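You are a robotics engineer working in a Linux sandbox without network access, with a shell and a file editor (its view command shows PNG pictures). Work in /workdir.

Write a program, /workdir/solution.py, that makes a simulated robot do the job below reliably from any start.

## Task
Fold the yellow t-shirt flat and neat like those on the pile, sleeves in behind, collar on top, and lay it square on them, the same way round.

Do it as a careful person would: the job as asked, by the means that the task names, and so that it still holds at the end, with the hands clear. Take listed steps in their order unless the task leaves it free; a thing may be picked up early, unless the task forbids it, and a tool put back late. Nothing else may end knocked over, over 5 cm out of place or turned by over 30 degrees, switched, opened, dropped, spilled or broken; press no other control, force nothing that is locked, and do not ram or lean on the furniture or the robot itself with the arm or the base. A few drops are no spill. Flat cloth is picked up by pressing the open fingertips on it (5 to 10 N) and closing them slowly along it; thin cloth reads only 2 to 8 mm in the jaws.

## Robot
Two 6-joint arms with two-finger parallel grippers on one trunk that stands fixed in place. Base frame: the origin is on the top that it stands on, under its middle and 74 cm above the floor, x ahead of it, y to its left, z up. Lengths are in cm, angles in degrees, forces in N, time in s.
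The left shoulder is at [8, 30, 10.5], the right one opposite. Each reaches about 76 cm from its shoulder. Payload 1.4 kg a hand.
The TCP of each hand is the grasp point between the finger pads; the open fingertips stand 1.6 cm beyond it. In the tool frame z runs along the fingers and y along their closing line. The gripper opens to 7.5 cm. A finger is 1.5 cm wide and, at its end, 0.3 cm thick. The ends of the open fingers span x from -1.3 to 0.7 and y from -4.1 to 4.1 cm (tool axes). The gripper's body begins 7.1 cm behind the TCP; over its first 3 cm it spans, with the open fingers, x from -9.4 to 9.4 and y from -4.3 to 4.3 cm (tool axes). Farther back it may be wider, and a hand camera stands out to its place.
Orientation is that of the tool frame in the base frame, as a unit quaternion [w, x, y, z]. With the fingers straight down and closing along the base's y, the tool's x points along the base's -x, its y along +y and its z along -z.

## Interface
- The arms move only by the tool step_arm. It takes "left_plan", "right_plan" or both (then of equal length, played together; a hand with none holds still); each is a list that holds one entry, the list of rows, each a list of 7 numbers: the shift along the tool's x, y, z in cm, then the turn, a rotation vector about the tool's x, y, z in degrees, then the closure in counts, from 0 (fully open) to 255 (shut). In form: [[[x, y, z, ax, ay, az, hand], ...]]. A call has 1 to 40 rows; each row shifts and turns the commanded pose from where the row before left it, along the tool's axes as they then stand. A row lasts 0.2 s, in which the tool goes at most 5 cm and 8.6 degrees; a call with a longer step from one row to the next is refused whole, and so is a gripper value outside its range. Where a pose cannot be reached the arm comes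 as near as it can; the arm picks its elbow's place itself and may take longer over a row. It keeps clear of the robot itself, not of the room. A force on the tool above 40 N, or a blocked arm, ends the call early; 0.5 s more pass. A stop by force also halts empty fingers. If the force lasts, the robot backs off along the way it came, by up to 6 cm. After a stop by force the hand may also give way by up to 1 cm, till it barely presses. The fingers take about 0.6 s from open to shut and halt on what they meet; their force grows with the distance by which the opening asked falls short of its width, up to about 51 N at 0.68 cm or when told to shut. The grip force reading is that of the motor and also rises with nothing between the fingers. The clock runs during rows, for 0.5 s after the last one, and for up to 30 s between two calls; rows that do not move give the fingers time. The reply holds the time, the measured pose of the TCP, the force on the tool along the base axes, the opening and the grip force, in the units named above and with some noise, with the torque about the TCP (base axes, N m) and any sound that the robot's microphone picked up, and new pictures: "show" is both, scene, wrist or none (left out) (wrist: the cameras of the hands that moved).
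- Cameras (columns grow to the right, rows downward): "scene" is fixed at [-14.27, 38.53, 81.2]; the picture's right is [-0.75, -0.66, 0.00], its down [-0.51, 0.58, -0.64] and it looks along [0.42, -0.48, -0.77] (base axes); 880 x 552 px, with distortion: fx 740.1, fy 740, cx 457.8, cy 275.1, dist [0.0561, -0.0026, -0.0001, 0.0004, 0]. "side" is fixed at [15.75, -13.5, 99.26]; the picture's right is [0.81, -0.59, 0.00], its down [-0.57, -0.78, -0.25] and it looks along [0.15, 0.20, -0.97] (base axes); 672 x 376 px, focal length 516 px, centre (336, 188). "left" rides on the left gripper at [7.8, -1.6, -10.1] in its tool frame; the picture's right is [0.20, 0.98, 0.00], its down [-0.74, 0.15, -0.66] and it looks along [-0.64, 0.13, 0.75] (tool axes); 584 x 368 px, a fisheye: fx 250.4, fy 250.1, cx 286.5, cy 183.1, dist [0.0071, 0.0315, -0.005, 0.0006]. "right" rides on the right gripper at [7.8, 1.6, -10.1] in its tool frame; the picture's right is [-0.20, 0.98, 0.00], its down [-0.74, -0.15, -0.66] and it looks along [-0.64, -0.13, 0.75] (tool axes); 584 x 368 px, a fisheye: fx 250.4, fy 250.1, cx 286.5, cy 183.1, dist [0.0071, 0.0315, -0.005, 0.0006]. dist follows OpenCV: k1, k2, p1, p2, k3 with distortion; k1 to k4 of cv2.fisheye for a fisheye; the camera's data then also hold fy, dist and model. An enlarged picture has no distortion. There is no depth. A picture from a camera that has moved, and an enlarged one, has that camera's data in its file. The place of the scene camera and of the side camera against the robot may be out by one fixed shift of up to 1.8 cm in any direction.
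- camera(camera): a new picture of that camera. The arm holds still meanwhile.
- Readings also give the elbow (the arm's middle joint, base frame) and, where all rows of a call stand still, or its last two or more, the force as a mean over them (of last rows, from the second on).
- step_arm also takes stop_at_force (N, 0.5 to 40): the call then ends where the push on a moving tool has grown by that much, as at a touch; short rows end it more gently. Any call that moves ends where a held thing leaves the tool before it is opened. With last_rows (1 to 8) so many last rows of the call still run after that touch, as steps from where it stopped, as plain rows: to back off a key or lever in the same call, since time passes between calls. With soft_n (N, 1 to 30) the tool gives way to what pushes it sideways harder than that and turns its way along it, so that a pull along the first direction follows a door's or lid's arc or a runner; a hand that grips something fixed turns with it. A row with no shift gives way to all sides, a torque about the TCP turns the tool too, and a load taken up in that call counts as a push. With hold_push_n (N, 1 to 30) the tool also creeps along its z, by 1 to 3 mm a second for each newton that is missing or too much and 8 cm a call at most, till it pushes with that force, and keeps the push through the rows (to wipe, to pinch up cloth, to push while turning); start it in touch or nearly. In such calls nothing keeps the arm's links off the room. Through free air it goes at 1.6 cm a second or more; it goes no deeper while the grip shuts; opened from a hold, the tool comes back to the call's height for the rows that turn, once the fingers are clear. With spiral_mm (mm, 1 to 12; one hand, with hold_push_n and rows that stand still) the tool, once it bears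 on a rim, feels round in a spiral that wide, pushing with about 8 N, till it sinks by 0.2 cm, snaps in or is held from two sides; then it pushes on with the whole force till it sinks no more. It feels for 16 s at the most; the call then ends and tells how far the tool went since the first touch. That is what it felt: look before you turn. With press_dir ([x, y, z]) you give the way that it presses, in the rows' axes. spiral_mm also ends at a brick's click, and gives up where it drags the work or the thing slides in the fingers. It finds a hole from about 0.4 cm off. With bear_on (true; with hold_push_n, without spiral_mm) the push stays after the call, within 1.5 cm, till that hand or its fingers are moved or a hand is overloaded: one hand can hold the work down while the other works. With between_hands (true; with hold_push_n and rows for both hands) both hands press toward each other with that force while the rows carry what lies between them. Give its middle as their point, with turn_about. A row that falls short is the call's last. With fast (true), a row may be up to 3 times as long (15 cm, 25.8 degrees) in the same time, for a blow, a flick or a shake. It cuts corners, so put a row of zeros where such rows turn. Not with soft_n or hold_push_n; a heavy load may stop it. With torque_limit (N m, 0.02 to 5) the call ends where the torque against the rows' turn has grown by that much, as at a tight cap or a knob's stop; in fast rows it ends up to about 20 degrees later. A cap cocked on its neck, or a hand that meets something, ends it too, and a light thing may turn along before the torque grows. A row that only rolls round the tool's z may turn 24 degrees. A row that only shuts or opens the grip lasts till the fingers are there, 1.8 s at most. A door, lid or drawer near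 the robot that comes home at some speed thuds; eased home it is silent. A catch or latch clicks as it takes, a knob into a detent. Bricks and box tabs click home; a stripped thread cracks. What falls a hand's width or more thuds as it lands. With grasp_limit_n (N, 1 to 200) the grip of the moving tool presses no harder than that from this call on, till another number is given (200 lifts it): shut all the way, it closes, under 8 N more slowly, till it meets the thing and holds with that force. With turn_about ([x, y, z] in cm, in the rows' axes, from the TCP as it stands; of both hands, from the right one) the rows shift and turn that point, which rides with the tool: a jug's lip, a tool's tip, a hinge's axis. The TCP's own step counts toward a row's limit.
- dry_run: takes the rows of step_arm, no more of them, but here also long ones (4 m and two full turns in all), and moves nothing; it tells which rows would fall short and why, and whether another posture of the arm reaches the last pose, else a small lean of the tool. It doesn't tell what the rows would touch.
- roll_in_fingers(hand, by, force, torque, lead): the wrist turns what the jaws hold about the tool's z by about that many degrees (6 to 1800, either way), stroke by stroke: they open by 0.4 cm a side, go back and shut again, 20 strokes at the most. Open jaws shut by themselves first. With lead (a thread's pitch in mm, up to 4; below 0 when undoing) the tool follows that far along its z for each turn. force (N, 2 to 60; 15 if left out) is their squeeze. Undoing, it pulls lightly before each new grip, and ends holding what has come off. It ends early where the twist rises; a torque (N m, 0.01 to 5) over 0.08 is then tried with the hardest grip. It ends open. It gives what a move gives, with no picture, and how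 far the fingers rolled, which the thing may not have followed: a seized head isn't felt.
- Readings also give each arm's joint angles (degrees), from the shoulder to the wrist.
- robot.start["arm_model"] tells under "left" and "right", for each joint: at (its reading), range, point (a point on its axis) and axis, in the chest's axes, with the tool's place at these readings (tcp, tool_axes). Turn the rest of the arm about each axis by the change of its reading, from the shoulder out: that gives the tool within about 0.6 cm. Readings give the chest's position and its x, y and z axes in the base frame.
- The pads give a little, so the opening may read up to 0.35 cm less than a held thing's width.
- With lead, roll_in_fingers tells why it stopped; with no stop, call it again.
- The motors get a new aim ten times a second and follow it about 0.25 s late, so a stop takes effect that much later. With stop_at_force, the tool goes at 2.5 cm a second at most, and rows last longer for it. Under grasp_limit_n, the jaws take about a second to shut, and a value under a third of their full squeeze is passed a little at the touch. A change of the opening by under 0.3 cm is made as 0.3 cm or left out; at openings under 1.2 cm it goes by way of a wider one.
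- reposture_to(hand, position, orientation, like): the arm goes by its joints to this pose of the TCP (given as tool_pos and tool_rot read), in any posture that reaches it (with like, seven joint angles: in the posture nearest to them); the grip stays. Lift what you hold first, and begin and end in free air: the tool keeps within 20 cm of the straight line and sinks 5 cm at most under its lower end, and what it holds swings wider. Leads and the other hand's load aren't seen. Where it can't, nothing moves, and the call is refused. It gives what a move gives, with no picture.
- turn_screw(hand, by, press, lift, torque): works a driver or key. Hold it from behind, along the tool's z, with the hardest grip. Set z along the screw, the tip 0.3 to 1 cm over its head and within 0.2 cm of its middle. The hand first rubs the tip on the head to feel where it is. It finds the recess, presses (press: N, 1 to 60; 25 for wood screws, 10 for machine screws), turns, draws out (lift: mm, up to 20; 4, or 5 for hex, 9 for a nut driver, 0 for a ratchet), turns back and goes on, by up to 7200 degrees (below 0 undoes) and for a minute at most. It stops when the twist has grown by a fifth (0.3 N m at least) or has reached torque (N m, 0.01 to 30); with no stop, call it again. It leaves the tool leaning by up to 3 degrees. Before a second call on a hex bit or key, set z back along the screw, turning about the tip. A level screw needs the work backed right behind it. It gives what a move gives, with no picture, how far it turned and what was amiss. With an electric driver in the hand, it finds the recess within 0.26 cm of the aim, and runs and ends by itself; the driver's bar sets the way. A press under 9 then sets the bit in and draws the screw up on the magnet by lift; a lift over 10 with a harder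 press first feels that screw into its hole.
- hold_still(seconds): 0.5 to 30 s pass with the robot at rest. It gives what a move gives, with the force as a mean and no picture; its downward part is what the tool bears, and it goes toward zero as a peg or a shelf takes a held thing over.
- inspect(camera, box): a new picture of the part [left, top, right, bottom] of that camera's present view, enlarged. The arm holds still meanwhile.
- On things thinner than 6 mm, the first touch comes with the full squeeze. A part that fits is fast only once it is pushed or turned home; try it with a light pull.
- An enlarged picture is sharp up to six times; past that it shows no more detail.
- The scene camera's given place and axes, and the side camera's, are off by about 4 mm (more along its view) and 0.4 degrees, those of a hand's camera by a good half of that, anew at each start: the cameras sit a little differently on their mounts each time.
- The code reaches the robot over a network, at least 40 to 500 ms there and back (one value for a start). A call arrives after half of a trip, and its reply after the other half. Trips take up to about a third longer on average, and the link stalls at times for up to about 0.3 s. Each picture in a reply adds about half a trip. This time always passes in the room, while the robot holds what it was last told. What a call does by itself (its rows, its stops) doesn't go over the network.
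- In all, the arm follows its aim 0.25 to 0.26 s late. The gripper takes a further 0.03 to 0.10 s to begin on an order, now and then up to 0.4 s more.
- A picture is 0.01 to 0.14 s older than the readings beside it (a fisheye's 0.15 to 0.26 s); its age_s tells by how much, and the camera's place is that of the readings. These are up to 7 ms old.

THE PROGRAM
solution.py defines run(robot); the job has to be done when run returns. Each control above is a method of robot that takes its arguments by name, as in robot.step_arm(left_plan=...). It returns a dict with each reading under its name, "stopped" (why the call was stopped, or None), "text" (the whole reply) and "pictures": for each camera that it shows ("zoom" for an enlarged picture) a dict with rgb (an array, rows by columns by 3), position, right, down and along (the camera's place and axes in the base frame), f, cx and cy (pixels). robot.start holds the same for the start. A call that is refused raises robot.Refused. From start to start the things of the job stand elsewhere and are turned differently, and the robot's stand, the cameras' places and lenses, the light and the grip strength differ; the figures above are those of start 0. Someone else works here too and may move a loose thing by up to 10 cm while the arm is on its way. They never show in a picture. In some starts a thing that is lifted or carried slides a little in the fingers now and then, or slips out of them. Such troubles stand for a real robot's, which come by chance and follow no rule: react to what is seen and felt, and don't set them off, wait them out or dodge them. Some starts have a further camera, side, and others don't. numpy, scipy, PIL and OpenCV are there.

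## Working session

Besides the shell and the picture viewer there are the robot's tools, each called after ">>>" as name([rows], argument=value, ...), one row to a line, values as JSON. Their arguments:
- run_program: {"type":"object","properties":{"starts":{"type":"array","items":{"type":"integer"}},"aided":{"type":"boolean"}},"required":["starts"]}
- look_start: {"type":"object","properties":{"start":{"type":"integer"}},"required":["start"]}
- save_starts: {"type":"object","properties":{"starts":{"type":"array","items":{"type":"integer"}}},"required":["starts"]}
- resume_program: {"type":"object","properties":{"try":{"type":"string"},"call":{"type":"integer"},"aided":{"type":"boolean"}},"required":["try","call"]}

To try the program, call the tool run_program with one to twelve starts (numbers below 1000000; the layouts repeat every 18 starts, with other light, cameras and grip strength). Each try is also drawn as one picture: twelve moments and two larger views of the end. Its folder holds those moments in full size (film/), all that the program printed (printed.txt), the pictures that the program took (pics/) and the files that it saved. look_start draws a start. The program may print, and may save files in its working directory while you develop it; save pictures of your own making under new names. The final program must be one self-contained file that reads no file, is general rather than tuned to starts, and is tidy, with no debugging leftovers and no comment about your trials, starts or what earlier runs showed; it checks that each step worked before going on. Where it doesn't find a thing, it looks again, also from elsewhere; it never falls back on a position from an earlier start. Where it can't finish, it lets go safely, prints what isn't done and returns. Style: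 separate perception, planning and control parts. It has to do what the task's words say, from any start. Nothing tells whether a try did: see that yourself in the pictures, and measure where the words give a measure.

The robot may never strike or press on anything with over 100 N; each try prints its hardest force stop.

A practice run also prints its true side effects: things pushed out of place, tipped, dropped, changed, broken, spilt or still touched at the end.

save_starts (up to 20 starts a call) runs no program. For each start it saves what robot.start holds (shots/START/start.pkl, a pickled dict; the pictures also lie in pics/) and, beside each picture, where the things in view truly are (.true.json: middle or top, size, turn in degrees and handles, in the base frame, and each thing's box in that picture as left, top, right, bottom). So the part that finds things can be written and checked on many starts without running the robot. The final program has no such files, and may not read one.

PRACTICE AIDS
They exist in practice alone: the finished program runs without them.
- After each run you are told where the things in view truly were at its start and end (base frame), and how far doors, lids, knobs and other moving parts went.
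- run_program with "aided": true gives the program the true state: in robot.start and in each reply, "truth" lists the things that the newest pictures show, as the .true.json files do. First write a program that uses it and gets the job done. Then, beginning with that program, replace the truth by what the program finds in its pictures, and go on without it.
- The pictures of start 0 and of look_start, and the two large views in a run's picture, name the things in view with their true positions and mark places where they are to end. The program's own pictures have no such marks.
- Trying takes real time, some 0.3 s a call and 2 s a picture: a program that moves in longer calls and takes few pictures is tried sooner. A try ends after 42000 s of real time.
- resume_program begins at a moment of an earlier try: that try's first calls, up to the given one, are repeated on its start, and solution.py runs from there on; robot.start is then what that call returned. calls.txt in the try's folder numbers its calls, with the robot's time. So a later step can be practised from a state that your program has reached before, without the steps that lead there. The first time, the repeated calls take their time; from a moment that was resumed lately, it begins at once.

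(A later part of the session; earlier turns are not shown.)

```bash
cd /workdir && sed -n 420,680p src/c_plan.py
```

```text
                   if (pile.outside(point[:2] + np.outer([3, -3], heading(pile.angle + quarter + 90))) * np.sign(beside[cell])).min() > 1]
        strains = [postures.strain(hand, [aim], exact=True) for hand, aim in options]
        if min(strains, default=np.inf) < np.inf:
            return dict([options[np.argmin(strains)]])
        cost[length(GRID - point[:2]) < 4] = np.inf
    return None


def plan_shove(postures, packet, goal):
    """A hand's aims before and after it slides the packet toward a goal by pressing on it; or None.

    The fingers press where the friction under the shirt has its line of action, so that the cloth keeps its shape."""
    depth, middle = -packet.outside(GRID), packet.middle()
    cells, inner = GRID[depth > 0], GRID[depth > min(8.0, depth.max() - 0.5)]
    turn = np.clip(wrapped(goal.angle - packet.angle), -MOST_TURN, MOST_TURN)
    moved = Frame(goal.middle(), turn)
    slip = unit(moved.place(cells - middle) - cells)
    pull, moment = slip.mean(0), (turned(cells - middle, 90) * slip).sum(1).mean()
    point = inner[np.argmin(length(inner - middle - turned(pull, -90) * moment / (pull @ pull + 0.1)))]
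    start, end = at_height(point, 0.6), at_height(moved.place(point - middle), 0.6)
    options = [(hand, Aim(start, yaw, gap=FULL_GAP), Aim(end, yaw + 1.08 * turn, gap=FULL_GAP))
               for hand in HANDS for yaw in postures.chains[hand].bearing(start) + np.arange(-105, 106, 15)]
    costs = [postures.strain(hand, aims, exact=True) + 0.3 * length(start[:2] - postures.chains[hand].foot)
             + 0.1 * abs(wrapped(aims[0].yaw - packet.angle, 180)) for hand, *aims in options]
    hand, *aims = options[np.argmin(costs)]
    return [{hand: aim} for aim in aims] if min(costs) < np.inf else None


def plan_slide(postures, frame, goal, lead):
    """Both hands' aims before and after they slide the shirt at full length from one frame to another; or None.

    They press so far from its middle line, on the side that goes ahead, since cloth can be pulled but not pushed."""
    middle = np.array([SHIRT_LENGTH / 2, 0])
    side = np.sign(frame.local(goal.place(middle))[1])
    for reach in (13.5, 11.5, 9.5):
        spots = {hand: middle + [-far_side(frame) * SIDE[hand] * reach, side * lead] for hand in HANDS}
        costs, aims = zip(*(postures.splayed({hand: Aim(at_height(where.place(spot), 0.6), wrapped(where.angle + 90, 180), gap=FULL_GAP)
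                                              for hand, spot in spots.items()}) for where in (frame, goal)))
        if max(costs) < 15:
            return aims
    return None


@dataclass
class Flip:
    """How both hands take an edge of the shirt and lay it over.

    ends are the hands' last places in the shirt's frame, way is their direction on the table,
    and still marks the part of the rim that stays lying."""
    aims: dict
    ends: dict
    way: np.ndarray
    height: float
    slant: float
    still: np.ndarray

    def drag(self):
        """How far the inner fingers draw the shirt along as they close."""
        return -0.42 * np.mean([aim.gap for aim in self.aims.values()]) * self.way

    def course(self, postures, frame):
        """The cost and the stops of the hands' arcs over a shirt that lies in this frame.

        In the last two they open and brush on over the edge, so that it lies down flat."""
        runs = {hand: frame.place(self.ends[hand]) - aim.pos[:2] for hand, aim in self.aims.items()}
        costs, stops = zip(*(postures.splayed({
            hand: Aim(at_height(aim.pos[:2] + share * runs[hand] + beyond * self.way, self.height + rise * min(length(runs[hand]), 21.0)),
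                      aim.yaw, tuple(aim.lean - leant * self.slant * self.way), 2.5 * (beyond > 0))
            for hand, aim in self.aims.items()}, range(-24, 25, 12))
            for share, beyond, rise, leant in ((0.25, 0, 0.29, 0), (0.57, 0, 0.36, 0.2), (0.83, 0, 0.23, 0.6), (1, 0, 0, 1), (1, 1, 0.01, 0.8), (1, 6, 0, 0))))
        return sum(costs), stops


def near_side_flaw(outline, match):
    """The worst fault of the near side's fold, as a multiple of what is allowed."""
    (top, bottom), bulge = folded_edge(outline, match, -far_side(match))
    log("NOTE near", top.round(1), bottom.round(1), bulge.round(1))  # dev
    return max(abs(top - FOLDED_WIDTH / 2) / 1.6, abs(bottom - FOLDED_WIDTH / 2) / 2.0, abs(top - bottom) / 2.5, bulge / 1.3)


def far_side_flaw(match):
    """How much of the rim that should lie open is out of place, as a multiple of what is allowed."""
    return (1 - match.fit[far_side(match) * OPEN.points[:, 1] > -6].mean()) / 0.25


def place_for_side_flip(match, site):
    """Where the shirt has to lie for the fingers to find room on the table at its far sleeve; None if they do as it is."""
    side, limit = far_side(match), min(site.front - 1.3, site.reach - 6.5, 48.7)
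    tip = np.array(SLEEVE_TIP) * [1, side]
    if match.place(tip)[0] < limit:
        return None
    angle = -side * 86.0
    return Frame(np.array([limit - 1.2 - turned(tip, angle)[0], site.middle(40) - 2 * side - turned(OPEN.middle, angle)[1]]), angle)


def side_flip_grasps(outline, match):
    """Pinches across the tip of the far sleeve and the far side seam, at the hem."""
    side = far_side(match)
    inward, local = -side * heading(match.angle + 90), match.local(outline.rim) * [1, side]
    unfit = 50 * (outline.normals @ inward > -0.5)
    corner = local[np.argmax(local @ [0.6, 0.8])]
    tip, seam = (outline.rim[np.argmin(length(local - wanted) + unfit)] for wanted in ((SLEEVE_TIP[0], 30.0), corner - (2.0, 0.0)))
    return [Grasp(tip + 1.3 * inward, angle_of(inward), 4.6), edge_grasp(seam, inward, 3.0)]


def plan_side_flip(postures, outline, match):
    """The flip of the far side about a line that runs parallel to the near fold, or None."""
    side, aims = far_side(match), postures.share(side_flip_grasps(outline, match))
    if aims is None:
        return None
    ends, near = {}, folded_edge(outline, match, -side)[0]
    for hand, aim in aims.items():
        x, y = match.local(aim.pos) * [1, side]
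        fold = FOLDED_WIDTH - np.interp(x, (0, SHIRT_LENGTH), near) + 0.5 * (near[0] - FOLDED_WIDTH / 2)
        ends[hand] = x, side * (2 * fold - y + aim.gap / 2)
    slant = np.clip(3 * (match.place(list(ends.values()))[:, 0].min() - 10), 0, 25)
    return Flip(aims, ends, -side * heading(match.angle + 90), 1.6, slant, side * match.local(outline.rim)[:, 1] < 6)


def plan_hem_flip(postures, outline, strip):
    """The flip of a strip's hem onto its shoulders, or None where the two arms have no room for it."""
    side, way, depth = far_side(strip), -heading(strip.angle), 3.2
    across = {hand: -SIDE[hand] * (strip.width / 2 - 2.6) for hand in HANDS}
    grasps = {hand: edge_grasp(strip.place([strip.length + strip.skew * y / strip.width, y]), way, depth) for hand, y in across.items()}
    cost, aims = postures.splayed({hand: Aim(at_height(grasp.point, 0.0), wrapped(strip.angle + side * 90), gap=grasp.gap)
                                   for hand, grasp in grasps.items()})
    ends = {hand: (2 * PACKET_LENGTH - strip.length + depth + 1.8, y) for hand, y in across.items()}
    flip = Flip(aims, ends, way, 2.5, 0.0, strip.local(outline.rim)[:, 0] < 26)
    return flip if cost < 25 and flip.course(postures, Frame(strip.origin + flip.drag(), strip.angle))[0] < 135 else None


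def place_for_hem_flip(postures, outline, strip):
    """Where the strip has to lie for that flip, or None."""
    sign = -far_side(strip)
    for dx, dy, turn in sorted(itertools.product((0, -2, 2), (0, -2, 2, 4, 6, 8), (0, -6, 8)), key=lambda d: length(np.array(d) * [1, 1, 0.3])):
        goal = strip.moved([29 + dx, sign * (dy - 4)], sign * (112 + turn))
        if not postures.site.taken[goal.outside(GRID) < -1].any() and plan_hem_flip(postures, outline, goal):
            return goal
    return None


@dataclass
class Turnover:
    """How a hand takes the face-down packet beside the pile by its outer side and turns it over onto the pile like a page.

    way is the direction of that turn (the sign of y in the pile's frame) and roll tells which finger goes under the packet.
    The fingers point ahead by slant and toward its folded end by skew, and it lies by offset farther that way than the pile."""
    postures: Postures
    pile: Slab
    hand: str
    way: int
    roll: int
    slant: float
    skew: float
    offset: float

    def _aim(self, slab, x, y, z, slant, gap=0.0, tilt=0.0):
        """An aim at x along and y across from a slab's middle, with the fingers slanting ahead and tilted along it."""
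        along, ahead = at_height(heading(slab.angle + np.array([0, 90 * self.way])), 0.0)
        (upright, forward), (square, aside) = heading(slant), heading(self.skew + tilt)
        fingers = aside * along + square * (forward * ahead - upright * UP)
        closing = self.roll * (upright * ahead + forward * UP)
        return aim_at(self.postures.chains[self.hand], at_height(slab.middle(), z) + x * along + y * ahead,
                      np.stack([np.cross(closing, fingers), closing, fingers], -1), gap)

    def _eased(self, stops, aheads=(0,), tilts=(0,)):
        """The mean cost and the aims of stops about the pile's middle, each moved ahead, steepened or tilted as the arm needs."""
        changes, costs, aims = grid_of([0], aheads, [0], np.arange(-20, 61, 5), [0], tilts), [], []
        for stop in stops:
            options = [self._aim(self.pile, *option) for option in np.pad(stop, (0, 6 - len(stop))) + changes]
            cost = self.postures.strains(self.hand, options, exact=stop[2] < 8) + abs(changes) @ [0, 3.0, 0, 0.15, 0, 1.0]
            costs.append(cost.min())
            aims.append(options[np.argmin(cost)])
        return np.mean(costs), aims

    def berth(self, packet):
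        """Where the packet has to lie."""
        apart = (self.pile.width + packet.width) / 2 + min(1.8 + 0.1 * abs(self.offset), 2.8)
        return packet.moved(self.pile.place([self.pile.length / 2 + self.offset, -self.way * apart]), self.pile.angle)

    def scoop(self, packet):
        """The aims with a fingertip on the table beside the packet, with that finger under it, and with the hand shut."""
        def aim(depth, z, gap):
            ahead, up = gap / 2 * heading(self.slant)
            x = (1.5 + 0.25 * (depth - SCOOP_DEPTH)) * np.tan(np.radians(self.skew)) - 1.0
            return self._aim(packet, x, depth + ahead - packet.width / 2, z + up, self.slant, gap)

        return [aim(-2.5, 0.0, FULL_GAP), aim(SCOOP_DEPTH, 0.0, FULL_GAP), aim(SCOOP_DEPTH, 2.0, 0.0)]

    def arc(self, packet, trim=(0.0, 0.0), up=0.0):
        """The cost and the aims with which the hand stands the packet up and draws it along the pile's side, lays it over, and leaves.

        The packet is to land by trim (in the pile's frame) from where it would otherwise; the fingers stay higher by up.
        Its lower edge trails as it is drawn along, so the hand goes over the mark and comes back."""
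        x, y = self.pile.local(self.scoop(packet)[-1].pos) * [1, self.way] - [self.pile.length / 2, 0]
        slide = self.pile.length / 2 + trim[0] - self.pile.local(packet.middle())[0]
        end = np.array([x + slide, packet.width / 2 - SCOOP_DEPTH + self.way * trim[1]])
        over, tilt = np.clip(0.3 * slide, -2, 2), np.clip(2 * slide, -20, 20)
        footprint = replace(packet, width=7.0).moved(self.pile.place([self.pile.length / 2, self.way * -14.3]), self.pile.angle)
        if self.postures.site.has_room(footprint):
            along = [(x, -17.0, 9.2, 10), (end[0] + over, -16.5, 9.4, 10, 0, tilt / 2), (end[0] + over / 2, -13.0, 11.2, -5)]
        else:
            z, over = VARIANT[0], np.clip(0.4 * slide, VARIANT[1], 2)
            along = [(x, -14.5, 11.0, 0), *((x + share * (slide + over), -13.0, z, 0, 0, tilt) for share in (0.2, 0.5, 0.75, 1.0)),
                     (end[0] + np.clip(over, -1, 1), -13.0, z, 0)]
        off = np.array([-np.tan(np.radians(self.skew)), 1.0])
        lay = [(along[-1][0], -8.5, 11.6, -20), (end[0], -3.5, 10.4, -35), (*end - [0, 3], 7.8 + up, -50), (*end, 6.1 + up, -60)]
        leave = [(*end + 1.5 * off, 6.7 + up, -60, 3.0), (*end + 9 * off, 6.9 + up, -60, 3.0), (*end + 9 * off, 13.0, -30, 3.0)]
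        costs, aims = zip(self._eased([(x, y + 3, 6.0, 22), *along], aheads=range(5)), self._eased(lay + leave, tilts=(0, -10, 10)))
        return max(costs), aims[0], aims[1][:len(lay)], aims[1][len(lay):]

    def cost(self, packet):
        berth = self.berth(packet)
        strain = self.postures.strain(self.hand, self.scoop(berth), exact=True) if self.postures.site.has_room(berth) else np.inf
        return 0.4 * strain + 45 - self.slant + 0.3 * abs(self.skew) + 4 * abs(self.offset)


def plan_turnover(postures, pile):
    """The best turnover of a packet of the pile's size, or None."""
    plans = [Turnover(postures, pile, nearer_hand(pile.middle()), -postures.site.open_side(), *choice)
             for choice in itertools.product((1, -1), (45, 40, 35, 30), range(-40, 41, 10), np.arange(-24, 25, 1.5))]
    costs = np.array([plan.cost(pile) for plan in plans])
    best = np.argsort(costs)[:40]
    costs = costs[best] + [3 * plans[i].arc(plans[i].berth(pile))[0] for i in best]
    return plans[best[np.argmin(costs)]] if costs.min() < np.inf else None


def plan_strokes(postures, creases, earlier):
    """Aims with which the fingertips brush twice across the shirt on the pile, toward the side by which it was held.

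    Each round is lower than the earlier ones, and so more likely to drag the shirt: there are none unless the creases call for it."""
    pile, way = postures.site.pile, -postures.site.open_side()
    hand, held, z = nearer_hand(pile.middle()), way * pile.local(GRID)[..., 1] > -1, 7.1 - 0.33 * earlier
    if earlier > 3 or area_of(creases & held) < 3 + 2 * earlier or area_of(creases & ~held) > MOST_CREASES:
        return []
    yaw = postures.facing(hand, pile.middle(), pile.angle + 90 * way)
    return [postures.near({hand: Aim(at_height(pile.place([x, way * y]), height), yaw, gap=4.5)})
            for x in (6.0, 15.5) for y, height in ((0, 12.5), (0, z + 0.4), (12, z), (12, 12.5))]


def laid_flaw(outline, creases, laid, pile):
    """The worst fault of the shirt on the pile, as a multiple of what is allowed."""
    faults = [*pile.edge_errors(outline.rim), laid.length - pile.length, laid.width - pile.width,
              laid.overhang, 1 - laid.fill, laid.collar, wrapped(laid.angle - pile.angle), area_of(creases)]
    return (np.abs(faults) / (6 * [2.5] + [1.5, 0.12, 2.8, 10.0, MOST_CREASES])).max() if print_area(outline, laid) > 8 else np.inf


def plan_carry(postures, packet, goal):
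    """The placing nearest to the goal to which a hand can slide the packet straight, and its aims for that (None if there is none)."""
    turn = wrapped(goal.angle - packet.angle)
    for shift in sorted(grid_of(*2 * [np.arange(-30, 31, 3)]), key=length):
        way = [packet.moved(packet.middle() + share * (goal.middle() + shift - packet.middle()),
                            packet.angle + share * np.clip(turn, -MOST_TURN, MOST_TURN)) for share in np.linspace(1, 0.2, 7)]
        stages = length(shift) >= min(abs(turn) // 30 * 3, 9) and all(map(postures.site.has_room, way)) and plan_shove(postures, packet, way[0])
        if stages:
            return way[0], stages
    return goal, plan_shove(postures, packet, goal)
```

```bash
cd /workdir && sed -n 1,330p src/d_control.py
```

```text
# ======================================================================================
# Control
# ======================================================================================

ROW_SECONDS = 0.2
BOTH_LAYERS = 0.265  # The least opening of a hand that has pinched up front and back of the shirt.


class Interrupted(Exception):
    """A motion ended early or a grip failed; the step has to be planned anew."""


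class FellShort(Interrupted):
    """An arm could not follow its rows all the way."""


class Unfinished(Exception):
    """The job cannot be finished."""


class Arms:
    """Turns legs into rows for step_arm and keeps track of what was commanded."""

    def __init__(self, robot):
        self.robot, self.reading = robot, robot.start
        chest = np.array(robot.start["chest position"])
        self.chains = {hand: Chain(hand, robot.start["arm_model"][hand], chest) for hand in HANDS}
        self.sent, self.aim, self.astray, self.reach = {}, {}, set(), np.inf
        for hand in HANDS:
            self._adopt(hand)

    def rot(self, hand):
        return matrix_of(self.reading[hand + "_tool_rot"])

    def tip(self, hand):
        return self.reading[hand + "_tool_pos"] + self.rot(hand) @ TIP_IN_TOOL

    def width(self, hand):
        return self.reading[hand + "_width"]

    def holds(self, hand):
        return self.aim[hand].gap == 0 and 0.08 < self.width(hand) < 3.5

    def balls(self):
        return np.concatenate([np.c_[chain.balls(self.tip(hand), self.rot(hand)), chain.radii]
                               for hand, chain in self.chains.items()])

    def _adopt(self, hand):
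        """Takes the measured pose as the commanded one, much as the robot does after a stop."""
        self.sent[hand] = np.array(self.reading[hand + "_tool_pos"]), self.rot(hand)
        self.aim[hand] = aim_at(self.chains[hand], self.tip(hand), self.rot(hand), self.width(hand) if self.width(hand) > 2.5 else 0.0)

    def realign(self, hand):
        """In free air: makes the robot's command for a hand that was stopped the same again as the one kept here."""
        pos, rot = self.sent[hand]
        try:
            self.reading = self.robot.reposture_to(hand=hand, position=pos.tolist(), like=list(self.reading[hand + "_joint angles"]),
                                                   orientation=np.roll(Rotation.from_matrix(rot).as_quat(), 1).tolist())
            self.astray.discard(hand)
            log("NOTE realigned", hand, self.tip(hand) - self.aim[hand].pos)  # dev
        except self.robot.Refused:
            self._adopt(hand)

    def _between(self, hand, leg, shares):
        return between(self.chains[hand], self.aim[hand].vector(), leg.aims.get(hand, self.aim[hand]).vector(), shares, leg.swing)

    def _row(self, hand, aim, rot):
        pos, before = self.sent[hand]
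        spin = Rotation.from_matrix(before.T @ rot).as_rotvec(degrees=True)
        spin *= min(1.0, 25.0 / max(length(spin), 1e-9))
        rot = before @ Rotation.from_rotvec(spin, degrees=True).as_matrix()
        self.sent[hand] = aim[:3] - rot @ TIP_IN_TOOL, rot
        shift = before.T @ (self.sent[hand][0] - pos)
        return [round(float(v), 4) for v in (*shift, *spin)] + [int(np.clip(round(255 * (1 - aim[6] / FULL_GAP)), 0, 255))]

    def _rows(self, leg, hands):
        probe = np.linspace(0, 1, 17)
        rows_needed = np.full(len(probe) - 1, leg.seconds / ROW_SECONDS / (len(probe) - 1))
        for hand in hands:
            aims = self._between(hand, leg, probe)
            rots = Rotation.from_matrix(orient(self.chains[hand], aims)[0])
            spin = np.degrees((rots[:-1].inv() * rots[1:]).magnitude()) / 20
            travel = length(np.diff(aims[:, :3], axis=0)) / (leg.speed * ROW_SECONDS)
            rows_needed = np.maximum(rows_needed, np.maximum(spin, travel))
        total = np.r_[0, np.cumsum(rows_needed)]
        shares = np.interp(np.linspace(0, total[-1], int(np.ceil(total[-1] - 1e-6)) + 1)[1:], total, probe)
        rows = {}
        for hand in hands:
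            chain, aims = self.chains[hand], self._between(hand, leg, shares)
            rots = orient(chain, aims)[0]
            foremost = np.nan_to_num(chain.balls(aims[:, :3], rots)[..., 0] + chain.radii).max(1)
            if foremost.max() > self.reach + 0.5: log("NOTE held back", foremost.max() - self.reach - 0.5)  # dev
            aims[:, 0] -= np.maximum(foremost - self.reach - 0.5, 0)
            rows[hand] = [self._row(hand, aim, rot) for aim, rot in zip(aims, rots)]
            self.aim[hand] = leg.aims.get(hand, self.aim[hand])
        return rows

    def move(self, *legs):
        hands = [hand for hand in HANDS if any(hand in leg.aims for leg in legs)]
        parts = [self._rows(leg, hands) for leg in legs]
        rows = {hand: [row for part in parts for row in part[hand]] for hand in hands}
        for first in range(0, len(rows[hands[0]]), 40):
            plans = {hand + "_plan": [rows[hand][first:first + 40]] for hand in hands}
            steps = np.array(list(plans.values()))
            fast = bool(length(steps[..., :3]).max() > 4.95 or length(steps[..., 3:6]).max() > 8.5)
            t0, s0 = time.time(), self.reading["time"]  # dev
            try:
                self.reading = self.robot.step_arm(fast=fast, **plans)
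            except self.robot.Refused as refusal:
                self.reading = {**self.reading, "stopped": f"refused: {refusal}"}
            log(f"t={self.reading['time']} rows {steps.shape[2]} sim {self.reading['time']-s0:.1f} real {time.time()-t0:.0f}", self.reading["stopped"] or "", *[l for l in self.reading["text"].split("\n") if not l.startswith(("left_", "right_", "chest", "time")) and "joints allow" not in l])  # dev
            for h in hands: log("   ", h, "aim", self.aim[h].vector(), "err", self.tip(h) - self.aim[h].pos, "w", self.width(h), "F", self.reading[h + "_wrist_force"])  # dev
            log_truth(self.reading)  # dev
            stop = self.reading["stopped"]
            if stop or "out of reach" in self.reading["text"]:
                self.astray.update(hands)
                for hand in hands:
                    self._adopt(hand)
                raise Interrupted(stop) if stop and "near the robot's body" not in stop else FellShort("a pose was out of reach")


class Eyes:
    """Takes pictures. Plan views come from the fixed cameras, the steepest first."""

    def __init__(self, robot, arms):
        self.robot, self.arms = robot, arms
        views = {name: View(picture) for name, picture in robot.start["pictures"].items() if name not in HANDS}
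        self.shifts = {name: camera_shift(views[name]) for name in sorted(views, key=lambda name: views[name].axes[2, 2])}
        self.on_hands = {hand: self.view(hand).moved(arms.tip(hand), arms.rot(hand).T, 0.0) for hand in HANDS}

    def view(self, camera):
        reply = self.robot.camera(camera=camera)
        log_truth(reply); log_picture(camera, reply)  # dev
        view = View(reply["pictures"][camera], self.shifts.get(camera, 0.0))
        if camera in HANDS:
            view.block(self.arms.tip(camera) + (SHUT_FINGERS - TIP_IN_TOOL) @ self.arms.rot(camera).T)
        return view

    def plan(self, z):
        return PlanView([self.view(camera) for camera in self.shifts], self.arms.balls(), z)


class Moves:
    """The motions that the job is made of."""

    def __init__(self, arms, eyes, postures):
        self.arms, self.eyes, self.postures = arms, eyes, postures
        self.released = []

    def _releasing(self, hands, drift=(0.0, 0.0)):
        """Legs that open the hands and raise them, drifting off the cloth and, if they are close together, apart."""
        line = (self.arms.aim["left"].pos - self.arms.aim["right"].pos)[:2]
        apart = 0.6 * unit(line) * (length(line) < 22)

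        def shifted(times, up):
            return {hand: aim.to(aim.pos + times * at_height(drift + SIDE[hand] * apart, 0.6) + up * UP, gap=max(aim.gap, 3.5))
                    for hand, aim in self.arms.aim.items() if hand in hands}

        return [Leg(shifted(1, 0), seconds=0.4), Leg(shifted(2, 1)), Leg(self.postures.near(shifted(2, 6)), 30)]

    def travel(self, aims, before=(), after=()):
        """Takes the empty hands through free air to the aims, with other legs before and after; tries again where they fall short."""
        for _ in range(3):
            starts = dict(self.arms.aim)
            for leg in before:
                starts.update(leg.aims)
            try:
                return self.arms.move(*before, *self.postures.route(starts, aims), *after)
            except FellShort:
                before = self._releasing(aims)
        raise Interrupted("a hand does not get where it should")

    def rest(self, hands=HANDS, before=(), place=(31.0, 42.0, 14.0)):
        """Takes the hands aside, out of the cameras' way."""
        aims = {hand: Aim(np.array(place) * [1, SIDE[hand], 1], SIDE[hand] * -10.0, gap=4.5) for hand in hands}
        if before or any(length(self.arms.aim[hand].vector() - aims[hand].vector()) > 0 for hand in hands):
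            self.travel(aims, before)
        for hand in hands:
            if hand in self.arms.astray or length(self.arms.tip(hand) - aims[hand].pos) > 2.2:
                self.arms.realign(hand)

    def look_from(self, aims):
        (hand,) = aims
        self.travel(aims, after=[Leg(aims, seconds=0.4)])
        return self.eyes.view(hand)

    def _check_grip(self, hands):
        if not all(self.arms.holds(hand) for hand in hands):
            raise Interrupted("a hand holds no cloth")

    def _track(self, frame, outline, part, shift):
        """The shirt's frame as it lies now, judged by a part of its rim that should have moved by about this shift."""
        plan = self.eyes.plan(outline.z)
        if on_grid(grown(plan.seen, -1.5), outline.rim[part] + shift).sum() * RIM_STEP < 25:
            log("NOTE blind")  # dev
            return Frame(frame.origin + shift, frame.angle)
        now = find_shirt(plan, self.postures.site.table)
        found = now and follow(frame, outline, part, now, shift)
        keep(plan, now, text="track " + (f"{found.origin - frame.origin} {found.angle - frame.angle:.1f} for {shift}" if found else "lost"))  # dev
        if not found:
            raise Interrupted("the shirt has been moved")
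        return found

    def _approach(self, aims, clear):
        """Brings the open hands just above the aims."""
        high = {hand: aim.raised(clear) for hand, aim in aims.items()}
        self.travel(self.postures.splayed(high)[1] if len(high) == 2 else high,
                    after=[Leg({hand: aim.raised(2.5) for hand, aim in aims.items()}, 25)])

    def _pinch(self, aims, clear=7.0):
        """Presses the open fingertips on the cloth, closes them along it and lifts it a little."""
        self._approach(aims, clear)
        down = {hand: self.postures.pressing(hand, aim) for hand, aim in aims.items()}
        shut = {hand: aim.to(gap=0.0) for hand, aim in down.items()}
        try:
            self.arms.move(Leg(down, seconds=0.8), Leg(down), Leg(shut), Leg(shut),
                           Leg({hand: aim.raised(3.0, gap=0.0) for hand, aim in aims.items()}, seconds=0.4))
        except Interrupted as stop:
            for hand in aims:
                if hand in str(stop) and "force" in str(stop):
                    self.postures.ease[hand] = min(self.postures.ease[hand] + 0.4, 0.8)
            raise
        self._check_grip(aims)

    def _let_go(self, hands, drift=(0.0, 0.0)):
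        self.released = [self.arms.aim[hand].pos[:2] for hand in hands]
        self.rest(hands, self._releasing(hands, drift))

    def drag_out(self, aims):
        """Lets the shirt hang from one hand and lays it down at full length."""
        self._pinch(aims, 12.0)
        (hand,) = aims
        side, chain, site = SIDE[hand], self.arms.chains[hand], self.postures.site

        def at(y, z):
            place = np.array([site.centre[0] - 3, y, z])
            return {hand: Aim(place, chain.bearing(place))}

        start, end = np.clip([-side * 19, side * 23], site.lane[0] + 2, site.lane[1] - 2)
        self.arms.move(Leg(at(0.5 * aims[hand].pos[1], 35)), Leg(at(start, 57)), Leg(at(start, 50)), Leg(at(start, 57)),
                       Leg(at(end - side * 8, 18), 35), Leg(at(end, 3), 35))
        self._check_grip(aims)
        self._let_go(aims)

    def _stretch(self, aims, taut):
        """Takes the shirt in both hands, lifts it and, unless it lay taut between them, moves them apart until it pulls.

        Returns a function that gives the aims of the hands, so far apart, at any x and z."""
        self._pinch(aims)
        if taut and min(map(self.arms.width, HANDS)) < BOTH_LAYERS:
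            raise Interrupted("a hand holds only one layer")
        line = aims["left"].pos - aims["right"].pos
        turn = wrapped(90 - angle_of(line))
        yaws = {hand: aim.yaw + turn for hand, aim in aims.items()}
        swing = at_height(turned(line[:2], 0.2 * turn) - line[:2], 0.0) / 2
        lifted = {hand: aim.to(aim.pos + 12 * UP + SIDE[hand] * (swing - unit(line)), gap=0.0) for hand, aim in aims.items()}
        span, spare = length(line) - 2, -3.0 if taut else 3.0
        legs = [Leg(self.postures.near(lifted)), Leg(self.postures.abreast(span, spare, yaws, 33, 41))]
        while True:
            span += 5
            self.arms.move(*legs, Leg(self.postures.abreast(span, spare, yaws, 33, 41)))
            self._check_grip(HANDS)
            reached, legs = self.arms.tip("left")[1] - self.arms.tip("right")[1], []
            if span - reached > 3 or span > 54:
                return partial(self.postures.abreast, reached - 0.3 * (span - reached), spare, yaws)
            if taut:
                return partial(self.postures.abreast, span, spare, yaws)

    def spread(self, aims, taut=False):
        """Shakes the shirt out between both hands and draws it over the table's edge toward the robot."""
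        hands_at, site = self._stretch(aims, taut), self.postures.site
        out = min(site.front + 7.5, site.reach - 2.5)
        path = 2 * [(33, 33, 45), (33, 42, 45)] + [(out, 38, 35), (out, 31, 25), (out - 22, 15, 30), (19, 4, 25), (15, 1.5, 15)]
        self.arms.move(*(Leg(hands_at(x, z), speed) for x, z, speed in path))
        self._check_grip(HANDS)
        self._let_go(HANDS, (-0.8, 0.0))

    def flip(self, flip, outline, frame):
        """Takes an edge of the shirt in both hands and lays it over."""
        self._pinch(flip.aims)
        *arc, opened, beyond = flip.course(self.postures, self._track(frame, outline, flip.still, flip.drag()))[1]
        self.arms.move(*(Leg(stop, 13) for stop in arc))
        self._check_grip(HANDS)
        self.rest(before=[Leg(opened, 10, 0.4), Leg(beyond, 10), Leg(self.postures.near({hand: aim.raised(7.0) for hand, aim in beyond.items()}), 30)])

    def shove(self, starts, ends):
        """Slides the shirt along by pressing the open fingertips of one or both hands on it."""
        self._approach({hand: aim.raised(3.5) for hand, aim in starts.items()}, 7.0)
        turn = max(abs(end.yaw - starts[hand].yaw) for hand, end in ends.items())
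        self.arms.move(Leg(starts, seconds=1.0))
        goals = {hand: self.arms.tip(hand) + end.pos - starts[hand].pos for hand, end in ends.items()}
        self.arms.move(Leg(ends, 12, max(turn / 50, 0.6)))
        ends = {hand: end.to(end.pos + at_height(np.clip(goals[hand] - self.arms.tip(hand), -3, 3), 0.0)) for hand, end in ends.items()}
        self.arms.move(Leg(ends, 6, 0.4), *(Leg({hand: end.to(goals[hand] + up * UP) for hand, end in ends.items()}, 20) for up in (1.0, 7.0)))

    def _feel_for_table(self, hand, aim):
        """Lowers the hand by little steps, and returns how far above this aim it meets the table."""
        for up in np.arange(1.4, -2.0, -0.6):
            self.arms.move(Leg({hand: aim.raised(up)}, 2.5))
            if self.arms.tip(hand)[2] - self.arms.aim[hand].pos[2] > 1.3:
                break
        return self.arms.tip(hand)[2] - aim.pos[2]

    def turn_over(self, turnover, packet, trim):
        """Takes the packet by all the layers of its outer side and turns it over onto the pile. Returns where that now stands."""
        hand, (outside, inside, shut) = turnover.hand, turnover.scoop(packet)
        self.travel({hand: outside.raised(8.0)}, after=[Leg({hand: outside.raised(3.0)}, 12)])
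        log("NOTE packet", [*packet.origin, packet.angle, packet.length, packet.width, turnover.way]); peek(self, hand, "before")  # dev
        up = self._feel_for_table(hand, outside) + 0.2
        log("NOTE z0", up)  # dev
        self.arms.move(Leg({hand: outside.raised(up)}, 4), Leg({hand: inside.raised(up)}, 6), Leg({hand: inside.raised(up)}),
                       Leg({hand: shut}, seconds=0.8), Leg({hand: shut}))
        self._check_grip([hand])
        peek(self, hand, "shut")  # dev
        arc = partial(turnover.arc, packet, up=max(up - 0.2, 0))
        for aims in arc(trim)[1:3]:
            for aim in aims[:-1] if len(aims) > 5 else []: self.arms.move(Leg({hand: aim}, 11)); self.eyes.view(hand); aims = aims[-1:]  # dev
            self.arms.move(*(Leg({hand: aim}, 11) for aim in aims))
            self._check_grip([hand])
            peek(self, hand, "stands" if aims[-1].pos[2] > 9 else "down")  # dev
        slide = turnover.way * pile_slide(PlanView([self.eyes.view(hand)], [], PILE_RIM_HEIGHT), turnover.pile, turnover.way)
        log("NOTE slide", slide)  # dev
        *_, lay, leave = arc(trim + [0, slide])
        self.arms.move(Leg({hand: lay[-1].raised(0.3 * abs(slide))}, 6), *(Leg({hand: aim}, 11, 0.6) for aim in leave))
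        self.released = []
        return Frame(turnover.pile.place([0, slide]), turnover.pile.angle)

    def stroke(self, stops):
        self.travel(stops[0], after=[Leg(stop, 14) for stop in stops[1:]])
```

```bash
cd /workdir && sed -n 330,620p src/d_control.py; cat src/dev.py
```

```text
        self.travel(stops[0], after=[Leg(stop, 14) for stop in stops[1:]])

    def put_down(self):
        """After a mishap: lays whatever hangs in the hands in the middle of the table, and clears them."""
        released = self.released
        for _ in range(3):
            try:
                held = [hand for hand in HANDS if self.arms.holds(hand) and self.arms.tip(hand)[2] > 7]
                idle = [hand for hand in HANDS if hand not in held]
                if idle:
                    self._let_go(idle)
                    self.released = released
                if held:
                    centre = self.postures.site.centre
                    aims = {hand: Aim(at_height(centre + [-2, SIDE[hand] * 14], 4.0), SIDE[hand] * -20.0) for hand in held}
                    high = {hand: aim.to(at_height(aim.pos, max(self.arms.tip(hand)[2], 25.0))) for hand, aim in aims.items()}
                    self.arms.move(*self.postures.route(self.arms.aim, high), Leg(aims, 30))
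                    self._let_go(held)
                return
            except Interrupted:
                continue


class Job:
    """The steps of the job. Each looks first, acts only if the shirt lies as it should, and returns the next step."""

    MOST_STEPS = 100
    MOST_WEAR = 15  # Spreading shifts the shirt's front and back against each other, until it hangs from one hand again.

    def __init__(self, robot):
        self.arms = Arms(robot)
        self.eyes = Eyes(robot, self.arms)
        self.edges = find_table(self.eyes.plan(0.0))
        self.postures = Postures(self.arms.chains, Site(self.edges))
        self.moves = Moves(self.arms, self.eyes, self.postures)
        self.rng = np.random.default_rng(0)
        self.pile = self.lookout = self.correction = self.direction = self.packet = self.turnover = None
        self.trim = np.zeros(2)
        self.steps_left = self.MOST_STEPS
        self.repeats = self.misses = self.stalls = self.wear = self.restarts = 0

    def work(self):
        step = self.survey
        step = first_step(self) or step  # dev
        while step:
            if self.steps_left == 0:
                raise Unfinished("the shirt did not come to lie neatly on the pile")
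            self.steps_left -= 1
            log("STEP", step.__name__, self.arms.reading["time"]); check_cap(self, step)  # dev
            try:
                following, self.misses = step(), 0
            except Interrupted:
                log("TROUBLE", sys.exc_info()[1])  # dev
                self.moves.put_down()
                following, self.misses = step, self.misses + 1
            step, self.repeats = following, self.repeats + 1 if following == step else 0

    def _note_pile(self, frame):
        self.pile = Slab(frame.origin, frame.angle)
        self.postures.site = Site(self.edges, self.pile)
        self.arms.reach = self.postures.site.reach

    def _sight_pile(self, guess):
        """Looks for the pile with the hands' cameras, first at a rough placing of it, till one has it in full view."""
        sweep = [Frame(self.arms.chains[hand].foot + 17 * heading(SIDE[hand] * bearing), SIDE[hand] * bearing)
                 for bearing in (55, 15, 100, -30) for hand in HANDS]
        tries = 0
        while guess or sweep:
            guess = guess or sweep.pop(0)
            self.lookout = self.postures.lookout(self.eyes.on_hands, Slab(guess.origin, guess.angle))
            view = self.moves.look_from(self.lookout)
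            plan = PlanView([view], [], PILE_RIM_HEIGHT)
            found = find_pile(plan)
            if found: keep_pile(plan, found)  # dev
            if found and found.fit.mean() > 0.4 and on_grid(plan.seen, found.place(FOLDED.points)).mean() > 0.95 - 0.1 * tries:
                return view, found
            guess, tries = (found, tries + 1) if tries < 3 else (None, 0)
        raise Unfinished("the pile was not found")

    def _locate_pile(self, guess):
        """Notes where the pile lies for the fingers, and how the view of it from the lookout has to be corrected."""
        view, found = self._sight_pile(guess)
        self._note_pile(found)
        for _ in range(2):
            guess = self.pile
            plan = PlanView([self.moves.look_from(self.postures.close_look(guess, PILE_RIM_HEIGHT))], [], PILE_RIM_HEIGHT)
            self._note_pile(relocate(guess, pile_outline(plan)) or guess)
            keep_pile(plan, self.pile)  # dev
            if length(self.pile.middle() - guess.middle()) < 2:
                break
        self.correction = camera_error(view, self.pile)
        log("NOTE correction", self.correction)  # dev
        self.moves.rest()

    def _find_shirt(self, z):
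        """The shirt's outline. Where the fixed cameras show too little of it, the hands' cameras look too."""
        site, plan = self.postures.site, self.eyes.plan(z)
        outline = find_shirt(plan, site.table)
        places = [self.pile.middle(), site.centre, site.centre + [-5, 35], site.centre - [5, 35]]
        while places and (outline is None or outline.sure.mean() < 0.6):
            if outline:
                places.sort(key=lambda place: length(outline.rim[~outline.sure] - place).mean())
            plan.add(self.moves.look_from(self.postures.lookout(self.eyes.on_hands, self.pile.moved(places.pop(0), 90.0))), [])
            self.moves.rest()
            outline = find_shirt(plan, site.table)
        if outline is None or outline.sure.sum() < 20:
            raise Unfinished("the yellow shirt was not found on the table")
        self.plan = plan  # dev
        return outline

    def _sight_packet(self, guess):
        """The packet, located in the same way as the pile, if it lies near this guess; else None."""
        for _ in range(2):
            plan = PlanView([self.moves.look_from(self.postures.close_look(guess, PACKET_RIM_HEIGHT))], [], PACKET_RIM_HEIGHT)
            found = relocate(guess, find_shirt(plan, guess.outside(GRID) < 10))
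            keep(plan, find_shirt(plan, guess.outside(GRID) < 10), slab=found, text="close", also=guess, box=around(np.clip(guess.middle(), (-1, -66), (46, 66)))); local_truth()  # dev
            if found is None or length(found.middle() - guess.middle()) < 3:
                break
            guess = found
        return found

    def _passes(self, flaw):
        """Whether to go on with work of this flaw. The demand eases with each new beginning, and ends when no other is possible."""
        log("NOTE flaw", round(float(flaw), 2))  # dev
        return flaw <= (1 + 0.15 * self.restarts if self.steps_left > 14 else 3)

    def _begin_anew(self):
        self.restarts, self.wear = self.restarts + 1, np.inf
        self.moves.rest()
        return self.open_up

    def _drag_out(self, aims):
        self.moves.drag_out(aims)
        self.stalls = self.wear = 0

    def _shove(self, stages, staying=None):
        """Slides the shirt on the table by the hands' aims before and after, if there are any. Tells whether that was done."""
        if not stages or self.repeats > 5:
            return False
        self.moves.shove(*({hand: self.postures.pressing(hand, aim) for hand, aim in aims.items()} for aims in stages))
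        self.direction += np.mean([end.yaw - stages[0][hand].yaw for hand, end in stages[1].items()])
        if staying not in stages[0]:
            self.moves.rest(list(stages[0]))
        return True

    def survey(self):
        """Finds the table's edges and the pile."""
        self.moves.rest()
        self.edges = find_table(self.eyes.plan(0.0))
        self._locate_pile(find_pile(self.eyes.plan(PILE_RIM_HEIGHT))
                          or find_pile(PlanView([self.eyes.view(hand) for hand in HANDS], [], PILE_RIM_HEIGHT)))
        log("site", self.postures.site.front, self.postures.site.lane, self.pile)  # dev
        return self.open_up

    def open_up(self):
        """One move toward a shirt that lies open. The last one lays it face down, with its near side folded onto its back."""
        outline = self._find_shirt(0.4)
        site, match, depth = self.postures.site, recognise(outline), min(3.0 + self.misses, 5.0)
        note = f" {match and round(match.score)} A{area_of(outline.mask):.0f} P{area_of(outline.printed):.0f} w{self.wear} t{self.arms.reading['time']:.0f}"  # dev
        line = open_fold_line(outline, match, site) if match and self.misses < 3 and self.wear < self.MOST_WEAR + 4 else None
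        aims = line is not None and self.postures.share(line_grasps(line, depth))
        if aims:
            keep(self.plan, outline, match, line_grasps(line, depth), "fold" + note)  # dev
            across = (aims["left"].pos - aims["right"].pos)[:2]
            flap_ahead = (line[0] - match.place(OPEN.middle)) @ turned(across, -90) > 0
            self.moves.spread(aims, taut=True)
            self.direction, self.stalls, self.wear = 90.0 * np.sign(across @ heading(match.angle)), 0, self.wear + 2
            return self.fold_far_side if flap_ahead and print_area(outline, match) > 2.5 else self.open_up
        self.stalls, choices = self.stalls + 1 if match else 0, []
        if self.wear >= self.MOST_WEAR:
            self.moves.released = []
        if match:
            pick = sleeve_grasps if self.wear >= self.MOST_WEAR else side_grasps if self.stalls % 3 else shoulder_grasps
            choices = pick(outline, match, site, depth)
        tag = pick.__name__[:-7] if choices else "corner"  # dev
        choices += corner_grasps(outline, site, self.moves.released, depth, self.rng)
        possible = list(itertools.islice(filter(None, map(self.postures.share, choices)), max(self.misses, 1)))
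        aims = possible[-1] if possible else plan_fetch(self.postures, outline, self.pile)
        if not aims:
            raise Unfinished("the yellow shirt lies out of reach")
        keep(self.plan, outline, match, [Grasp(a.pos[:2], a.yaw + 90, a.gap) for a in aims.values()], tag + note)  # dev
        if len(aims) == 2:
            self.moves.spread(aims)
            self.wear += 3 if match else 1
        else:
            self._drag_out(aims)
        return self.open_up

    def fold_far_side(self):
        """Folds the far side and sleeve onto the shirt's back, which leaves a strip."""
        outline = self._find_shirt(0.4)
        match = recognise(outline)
        keep(self.plan, outline, match, text="first")  # dev
        if not match or abs(wrapped(match.angle - self.direction)) > 30 or print_area(outline, match) > 2.5:
            return self.open_up
        if not self._passes(near_side_flaw(outline, match)):
            return self.open_up
        goal = place_for_side_flip(match, self.postures.site)
        log("NOTE tip", match.place(np.array(SLEEVE_TIP) * [1, far_side(match)]), match.angle, goal)  # dev
        if goal:
            return self.fold_far_side if self._shove(plan_slide(self.postures, match, goal, 6.0)) else self.open_up
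        flip = self.misses < 3 and self._passes(far_side_flaw(match)) and plan_side_flip(self.postures, outline, match)
        if not flip:
            return self.open_up
        self.moves.flip(flip, outline, match)
        return self.fold_hem

    def fold_hem(self):
        """Folds the strip's hem onto its shoulders, which leaves a packet."""
        outline = self._find_shirt(1.0)
        strip = fit_slab(outline, self.direction)
        keep(self.plan, outline, slab=strip, text="strip")  # dev
        if self.misses > 3 or not self._passes(strip.flaw(SHIRT_LENGTH)):
            return self._begin_anew()
        flip = plan_hem_flip(self.postures, outline, strip)
        if flip:
            self.moves.flip(flip, outline, strip)
            return self.check_packet
        goal = place_for_hem_flip(self.postures, outline, strip)
        return self.fold_hem if self._shove(goal and plan_slide(self.postures, strip, goal, 4.0)) else self._begin_anew()

    def check_packet(self):
        """Checks the packet's shape, and looks at the pile again, since it may have been moved."""
        self.moves.rest()
        outline = self._find_shirt(PACKET_RIM_HEIGHT)
        self.packet = fit_slab(outline, self.direction)
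        keep(self.plan, outline, slab=self.packet, text="packet")  # dev
        if self.pile.outside(self.packet.middle()) < 0:
            return self.check_pile
        if not self._passes(self.packet.flaw(PACKET_LENGTH)) or print_area(outline, self.packet) > 20:
            return self._begin_anew()
        self._locate_pile(self.pile)
        self.turnover = plan_turnover(self.postures, self.pile)
        if self.turnover is None:
            raise Unfinished("the shirt is folded, but there is no room beside the pile to turn it onto it")
        log("NOTE turnover", (self.turnover.roll, self.turnover.slant, self.turnover.skew, self.turnover.offset))  # dev
        return self.carry

    def carry(self):
        """Slides the packet beside the pile, turns it face up and lays it on the pile."""
        packet = self.packet if self.repeats == 0 else self.misses < 3 and self._sight_packet(self.packet)
        if not packet:
            return self.check_packet
        berth, self.packet, self.direction = self.turnover.berth(packet), packet, packet.angle
        log("NOTE berth", berth.local(packet.middle()) - [packet.length / 2, 0], wrapped(packet.angle - berth.angle))  # dev
        if self.repeats and berth.distance(packet) < 1.4 + 0.3 * self.repeats:
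            self._note_pile(self.moves.turn_over(self.turnover, packet, self.trim))
            return self.check_pile
        self.packet, stages = plan_carry(self.postures, packet, berth)
        return self.carry if self._shove(stages, self.turnover.hand) else self._begin_anew()

    def check_pile(self):
        """Smooths the shirt on the pile, checks that it lies neat and square, and takes it off again if not. None ends the job."""
        view = self.moves.look_from(self.lookout).corrected(self.correction)
        plan = PlanView([view], [], PILE_HEIGHT + PACKET_RIM_HEIGHT)
        outline = find_shirt(plan, self.pile.outside(GRID) < 16, folded=True)
        if outline is None:
            return self._begin_anew()
        self._note_pile(moved_pile(PlanView([view], [], PILE_RIM_HEIGHT), self.pile) or self.pile)
        laid = fit_slab(outline, self.pile.angle)
        creases = find_creases(plan, outline, laid)
        flaw = laid_flaw(outline, creases, laid, self.pile)
        keep_laid(plan, outline, laid, self.pile); log("NOTE edges", self.pile.edge_errors(outline.rim), "creases", area_of(creases), "flaw", round(flaw, 2)); peek(self.moves, *self.lookout, "laid")  # dev
        strokes = self.pile.distance(laid) < 5 and plan_strokes(self.postures, creases, self.repeats)
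        if strokes:
            self.moves.stroke(strokes)
            return self.check_pile
        if flaw <= 1:
            return None
        aims = self.steps_left > 14 and plan_fetch(self.postures, outline, self.pile)
        if not aims:
            raise Unfinished("the shirt lies on the pile, but not neat and square")
        if self.misses == 0:
            self.trim -= 0.5 * np.clip(self.pile.local(laid.middle()) - FOLDED.middle, -3, 3)
        check_cap(self, self.open_up, 0)  # dev
        self._drag_out(aims)
        return self.open_up


def run(robot):
    cv2.setNumThreads(1)
    log_truth(robot.start)  # dev
    job = Job(robot)
    try:
        job.work()
    except Unfinished as reason:
        print(f"Not done: {reason}.")
        job.moves.put_down()

import time, os, sys
_log = None
def log(*a):
    global _log
    _log = _log or open("log.txt", "w")
    np.set_printoptions(precision=1, suppress=True, linewidth=200)
    print(*a, file=_log, flush=True)
TRUTH = {}
PILE = {}
CAP, REDO = 350, False
_p = [0]
def log_picture(camera, reply):
    _p[0] += 1
    log(f"      picture {_p[0]} {camera} t={reply.get('time')}")
def true_pile():
    a = PILE["yaw"] - 90
    return Slab(np.array(PILE["centre"][:2]) - FOLDED_LENGTH / 2 * heading(a), a)
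def around(p, r=18):
    c = np.rint(p); return (c[0] - r, c[0] + r, c[1] - r, c[1] + r)
def keep_pile(plan, m):
    text = f"pile {m.score:.0f} {m.fit.mean():.2f}" if hasattr(m, "fit") else "pile"
    if PILE: t = true_pile(); text += f" {t.local(m.place(FOLDED.middle)) - FOLDED.middle} {wrapped(m.angle - t.angle):.1f}"
    keep(plan, None, m if hasattr(m, "fit") else None, also=None if hasattr(m, "fit") else m, text=text, box=around(np.clip(m.place(FOLDED.middle), (-1, -66), (46, 66))))
def keep_laid(plan, outline, slab, ref):
    keep(plan, outline, slab=slab, text=f"laid {ref.local(slab.middle()) - [ref.length / 2, 0]} {wrapped(slab.angle - ref.angle):.0f} P{print_area(outline, slab):.0f}", box=around(ref.middle(), 20), k=4, also=ref)
    local_truth()
def check_cap(job, step, cap=None):
    if step == job.open_up and job.arms.reading["time"] > (CAP if cap is None or REDO else cap): raise Unfinished("cap")
def local_truth():
    if PILE:
        t = true_pile(); log("   ON PILE", t.local(np.array(TRUTH["own_corners"] + [TRUTH["neck"]])).round(1).tolist(), {k: v for k, v in TRUTH.items() if k not in ("name", "own_corners", "neck", "box")})
def log_truth(r):
    for t in r.get("truth", []):
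        if "teal" in t["name"] and (t["centre"], t["yaw"]) != (PILE.get("centre"), PILE.get("yaw")):
            PILE.update(t); log("      truth pile", t["centre"], t["yaw"])
    t = [t for t in r.get("truth", []) if t["name"].startswith("yellow")]
    if t and t[0].get("own_corners") != TRUTH.get("own_corners"):
        TRUTH.update(t[0])
        log("      truth", t[0].get("own_corners"), "neck", t[0].get("neck"), "open", t[0].get("lies_open"), "top", t[0].get("top_z"))
def sketch(plan, outline=None, match=None, grasps=(), text="", box=(2, 54, -36, 36), k=2, truth=None, slab=None, also=None):
    i0, i1 = [int((v - GRID_ORIGIN[0]) / CELL) for v in box[:2]]; j0, j1 = [int((v - GRID_ORIGIN[1]) / CELL) for v in box[2:]]
    im = cv2.resize(plan.rgb[i0:i1 + 1, j0:j1 + 1][::-1, ::-1, ::-1].copy(), None, fx=k, fy=k, interpolation=cv2.INTER_CUBIC)
    px = lambda p: (int(round((box[3] - p[1]) / CELL * k + k / 2)), int(round((box[1] - p[0]) / CELL * k + k / 2)))
    if outline is not None:
        for p, s in zip(outline.rim[::2], outline.sure[::2]): cv2.circle(im, px(p), 0, (255, 255, 255) if s else (0, 0, 255), -1)
    if match is not None:
        for p, f in zip(match.place((OPEN if len(match.fit) == len(OPEN.points) else FOLDED).points), match.fit): cv2.circle(im, px(p), 2 if f > .5 else 1, (0, 255, 0) if f > .5 else (255, 0, 255), -1)
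    if slab is not None:
        cv2.polylines(im, [np.array([px(p) for p in slab.place(np.array([[0, -.5], [1, -.5], [1, .5], [0, .5]]) * [slab.length, slab.width])])], True, (255, 0, 255), 1)
        text += f" {slab.length:.1f}x{slab.width:.1f} tp{slab.taper:.1f} sk{slab.skew:.1f} ov{slab.overhang:.1f} f{slab.fill:.2f} c{slab.collar:.1f}"
        log("   slab", slab.origin, round(float(slab.angle), 1), text)
    if also is not None:
        cv2.polylines(im, [np.array([px(p) for p in also.place(np.array([[0, -.5], [1, -.5], [1, .5], [0, .5]]) * [also.length, also.width])])], True, (0, 255, 0), 1)
    for g in grasps:
        d = heading(g.closing) * g.gap / 2
        cv2.line(im, px(g.point - d), px(g.point + d), (0, 0, 255), 2)
    truth = truth or TRUTH
    if truth.get("own_corners"):
        for n, p in zip("hhssn", truth["own_corners"] + [truth["neck"]]): cv2.putText(im, n, (px(p)[0] - 4, px(p)[1] + 4), 0, .5, (0, 0, 0), 1)
    cv2.putText(im, text, (4, im.shape[0] - 8), 0, .55, (0, 0, 0), 3); cv2.putText(im, text, (4, im.shape[0] - 8), 0, .55, (255, 255, 255), 1)
    return im
_n = [0]
def keep(plan, outline=None, match=None, grasps=(), text="", **k):
    _n[0] += 1
    cv2.imwrite(f"s{_n[0]:02d}.jpg", sketch(plan, outline, match, grasps, text, **k))
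    np.savez_compressed(f"s{_n[0]:02d}.npz", rgb=plan.rgb, seen=plan.seen, truth=np.array(TRUTH["own_corners"] + [TRUTH["neck"]] if TRUTH.get("own_corners") else []))
    log(f"== s{_n[0]:02d}", text, [(g.point, round(float(g.closing)), g.gap) for g in grasps])
def first_step(job): return None
def start_number():
    try: return int(os.getcwd().split("start")[-1].split("_")[0])
    except ValueError: return 0
_s = [0]
def peek(moves, hand, tag):
    im = moves.eyes.view(hand).rgb[..., ::-1].copy(); cv2.putText(im, tag, (6, 360), 0, .7, (0, 0, 255), 2)
    _s[0] += 1; cv2.imwrite(f"h{_s[0]:02d}.jpg", im); log("== h", _s[0], tag, "tip", moves.arms.tip(hand), moves.arms.width(hand))
VARIANT = [(11.5, -7), (13.0, -7), (10.5, -7)][start_number() // 18 % 3]
```

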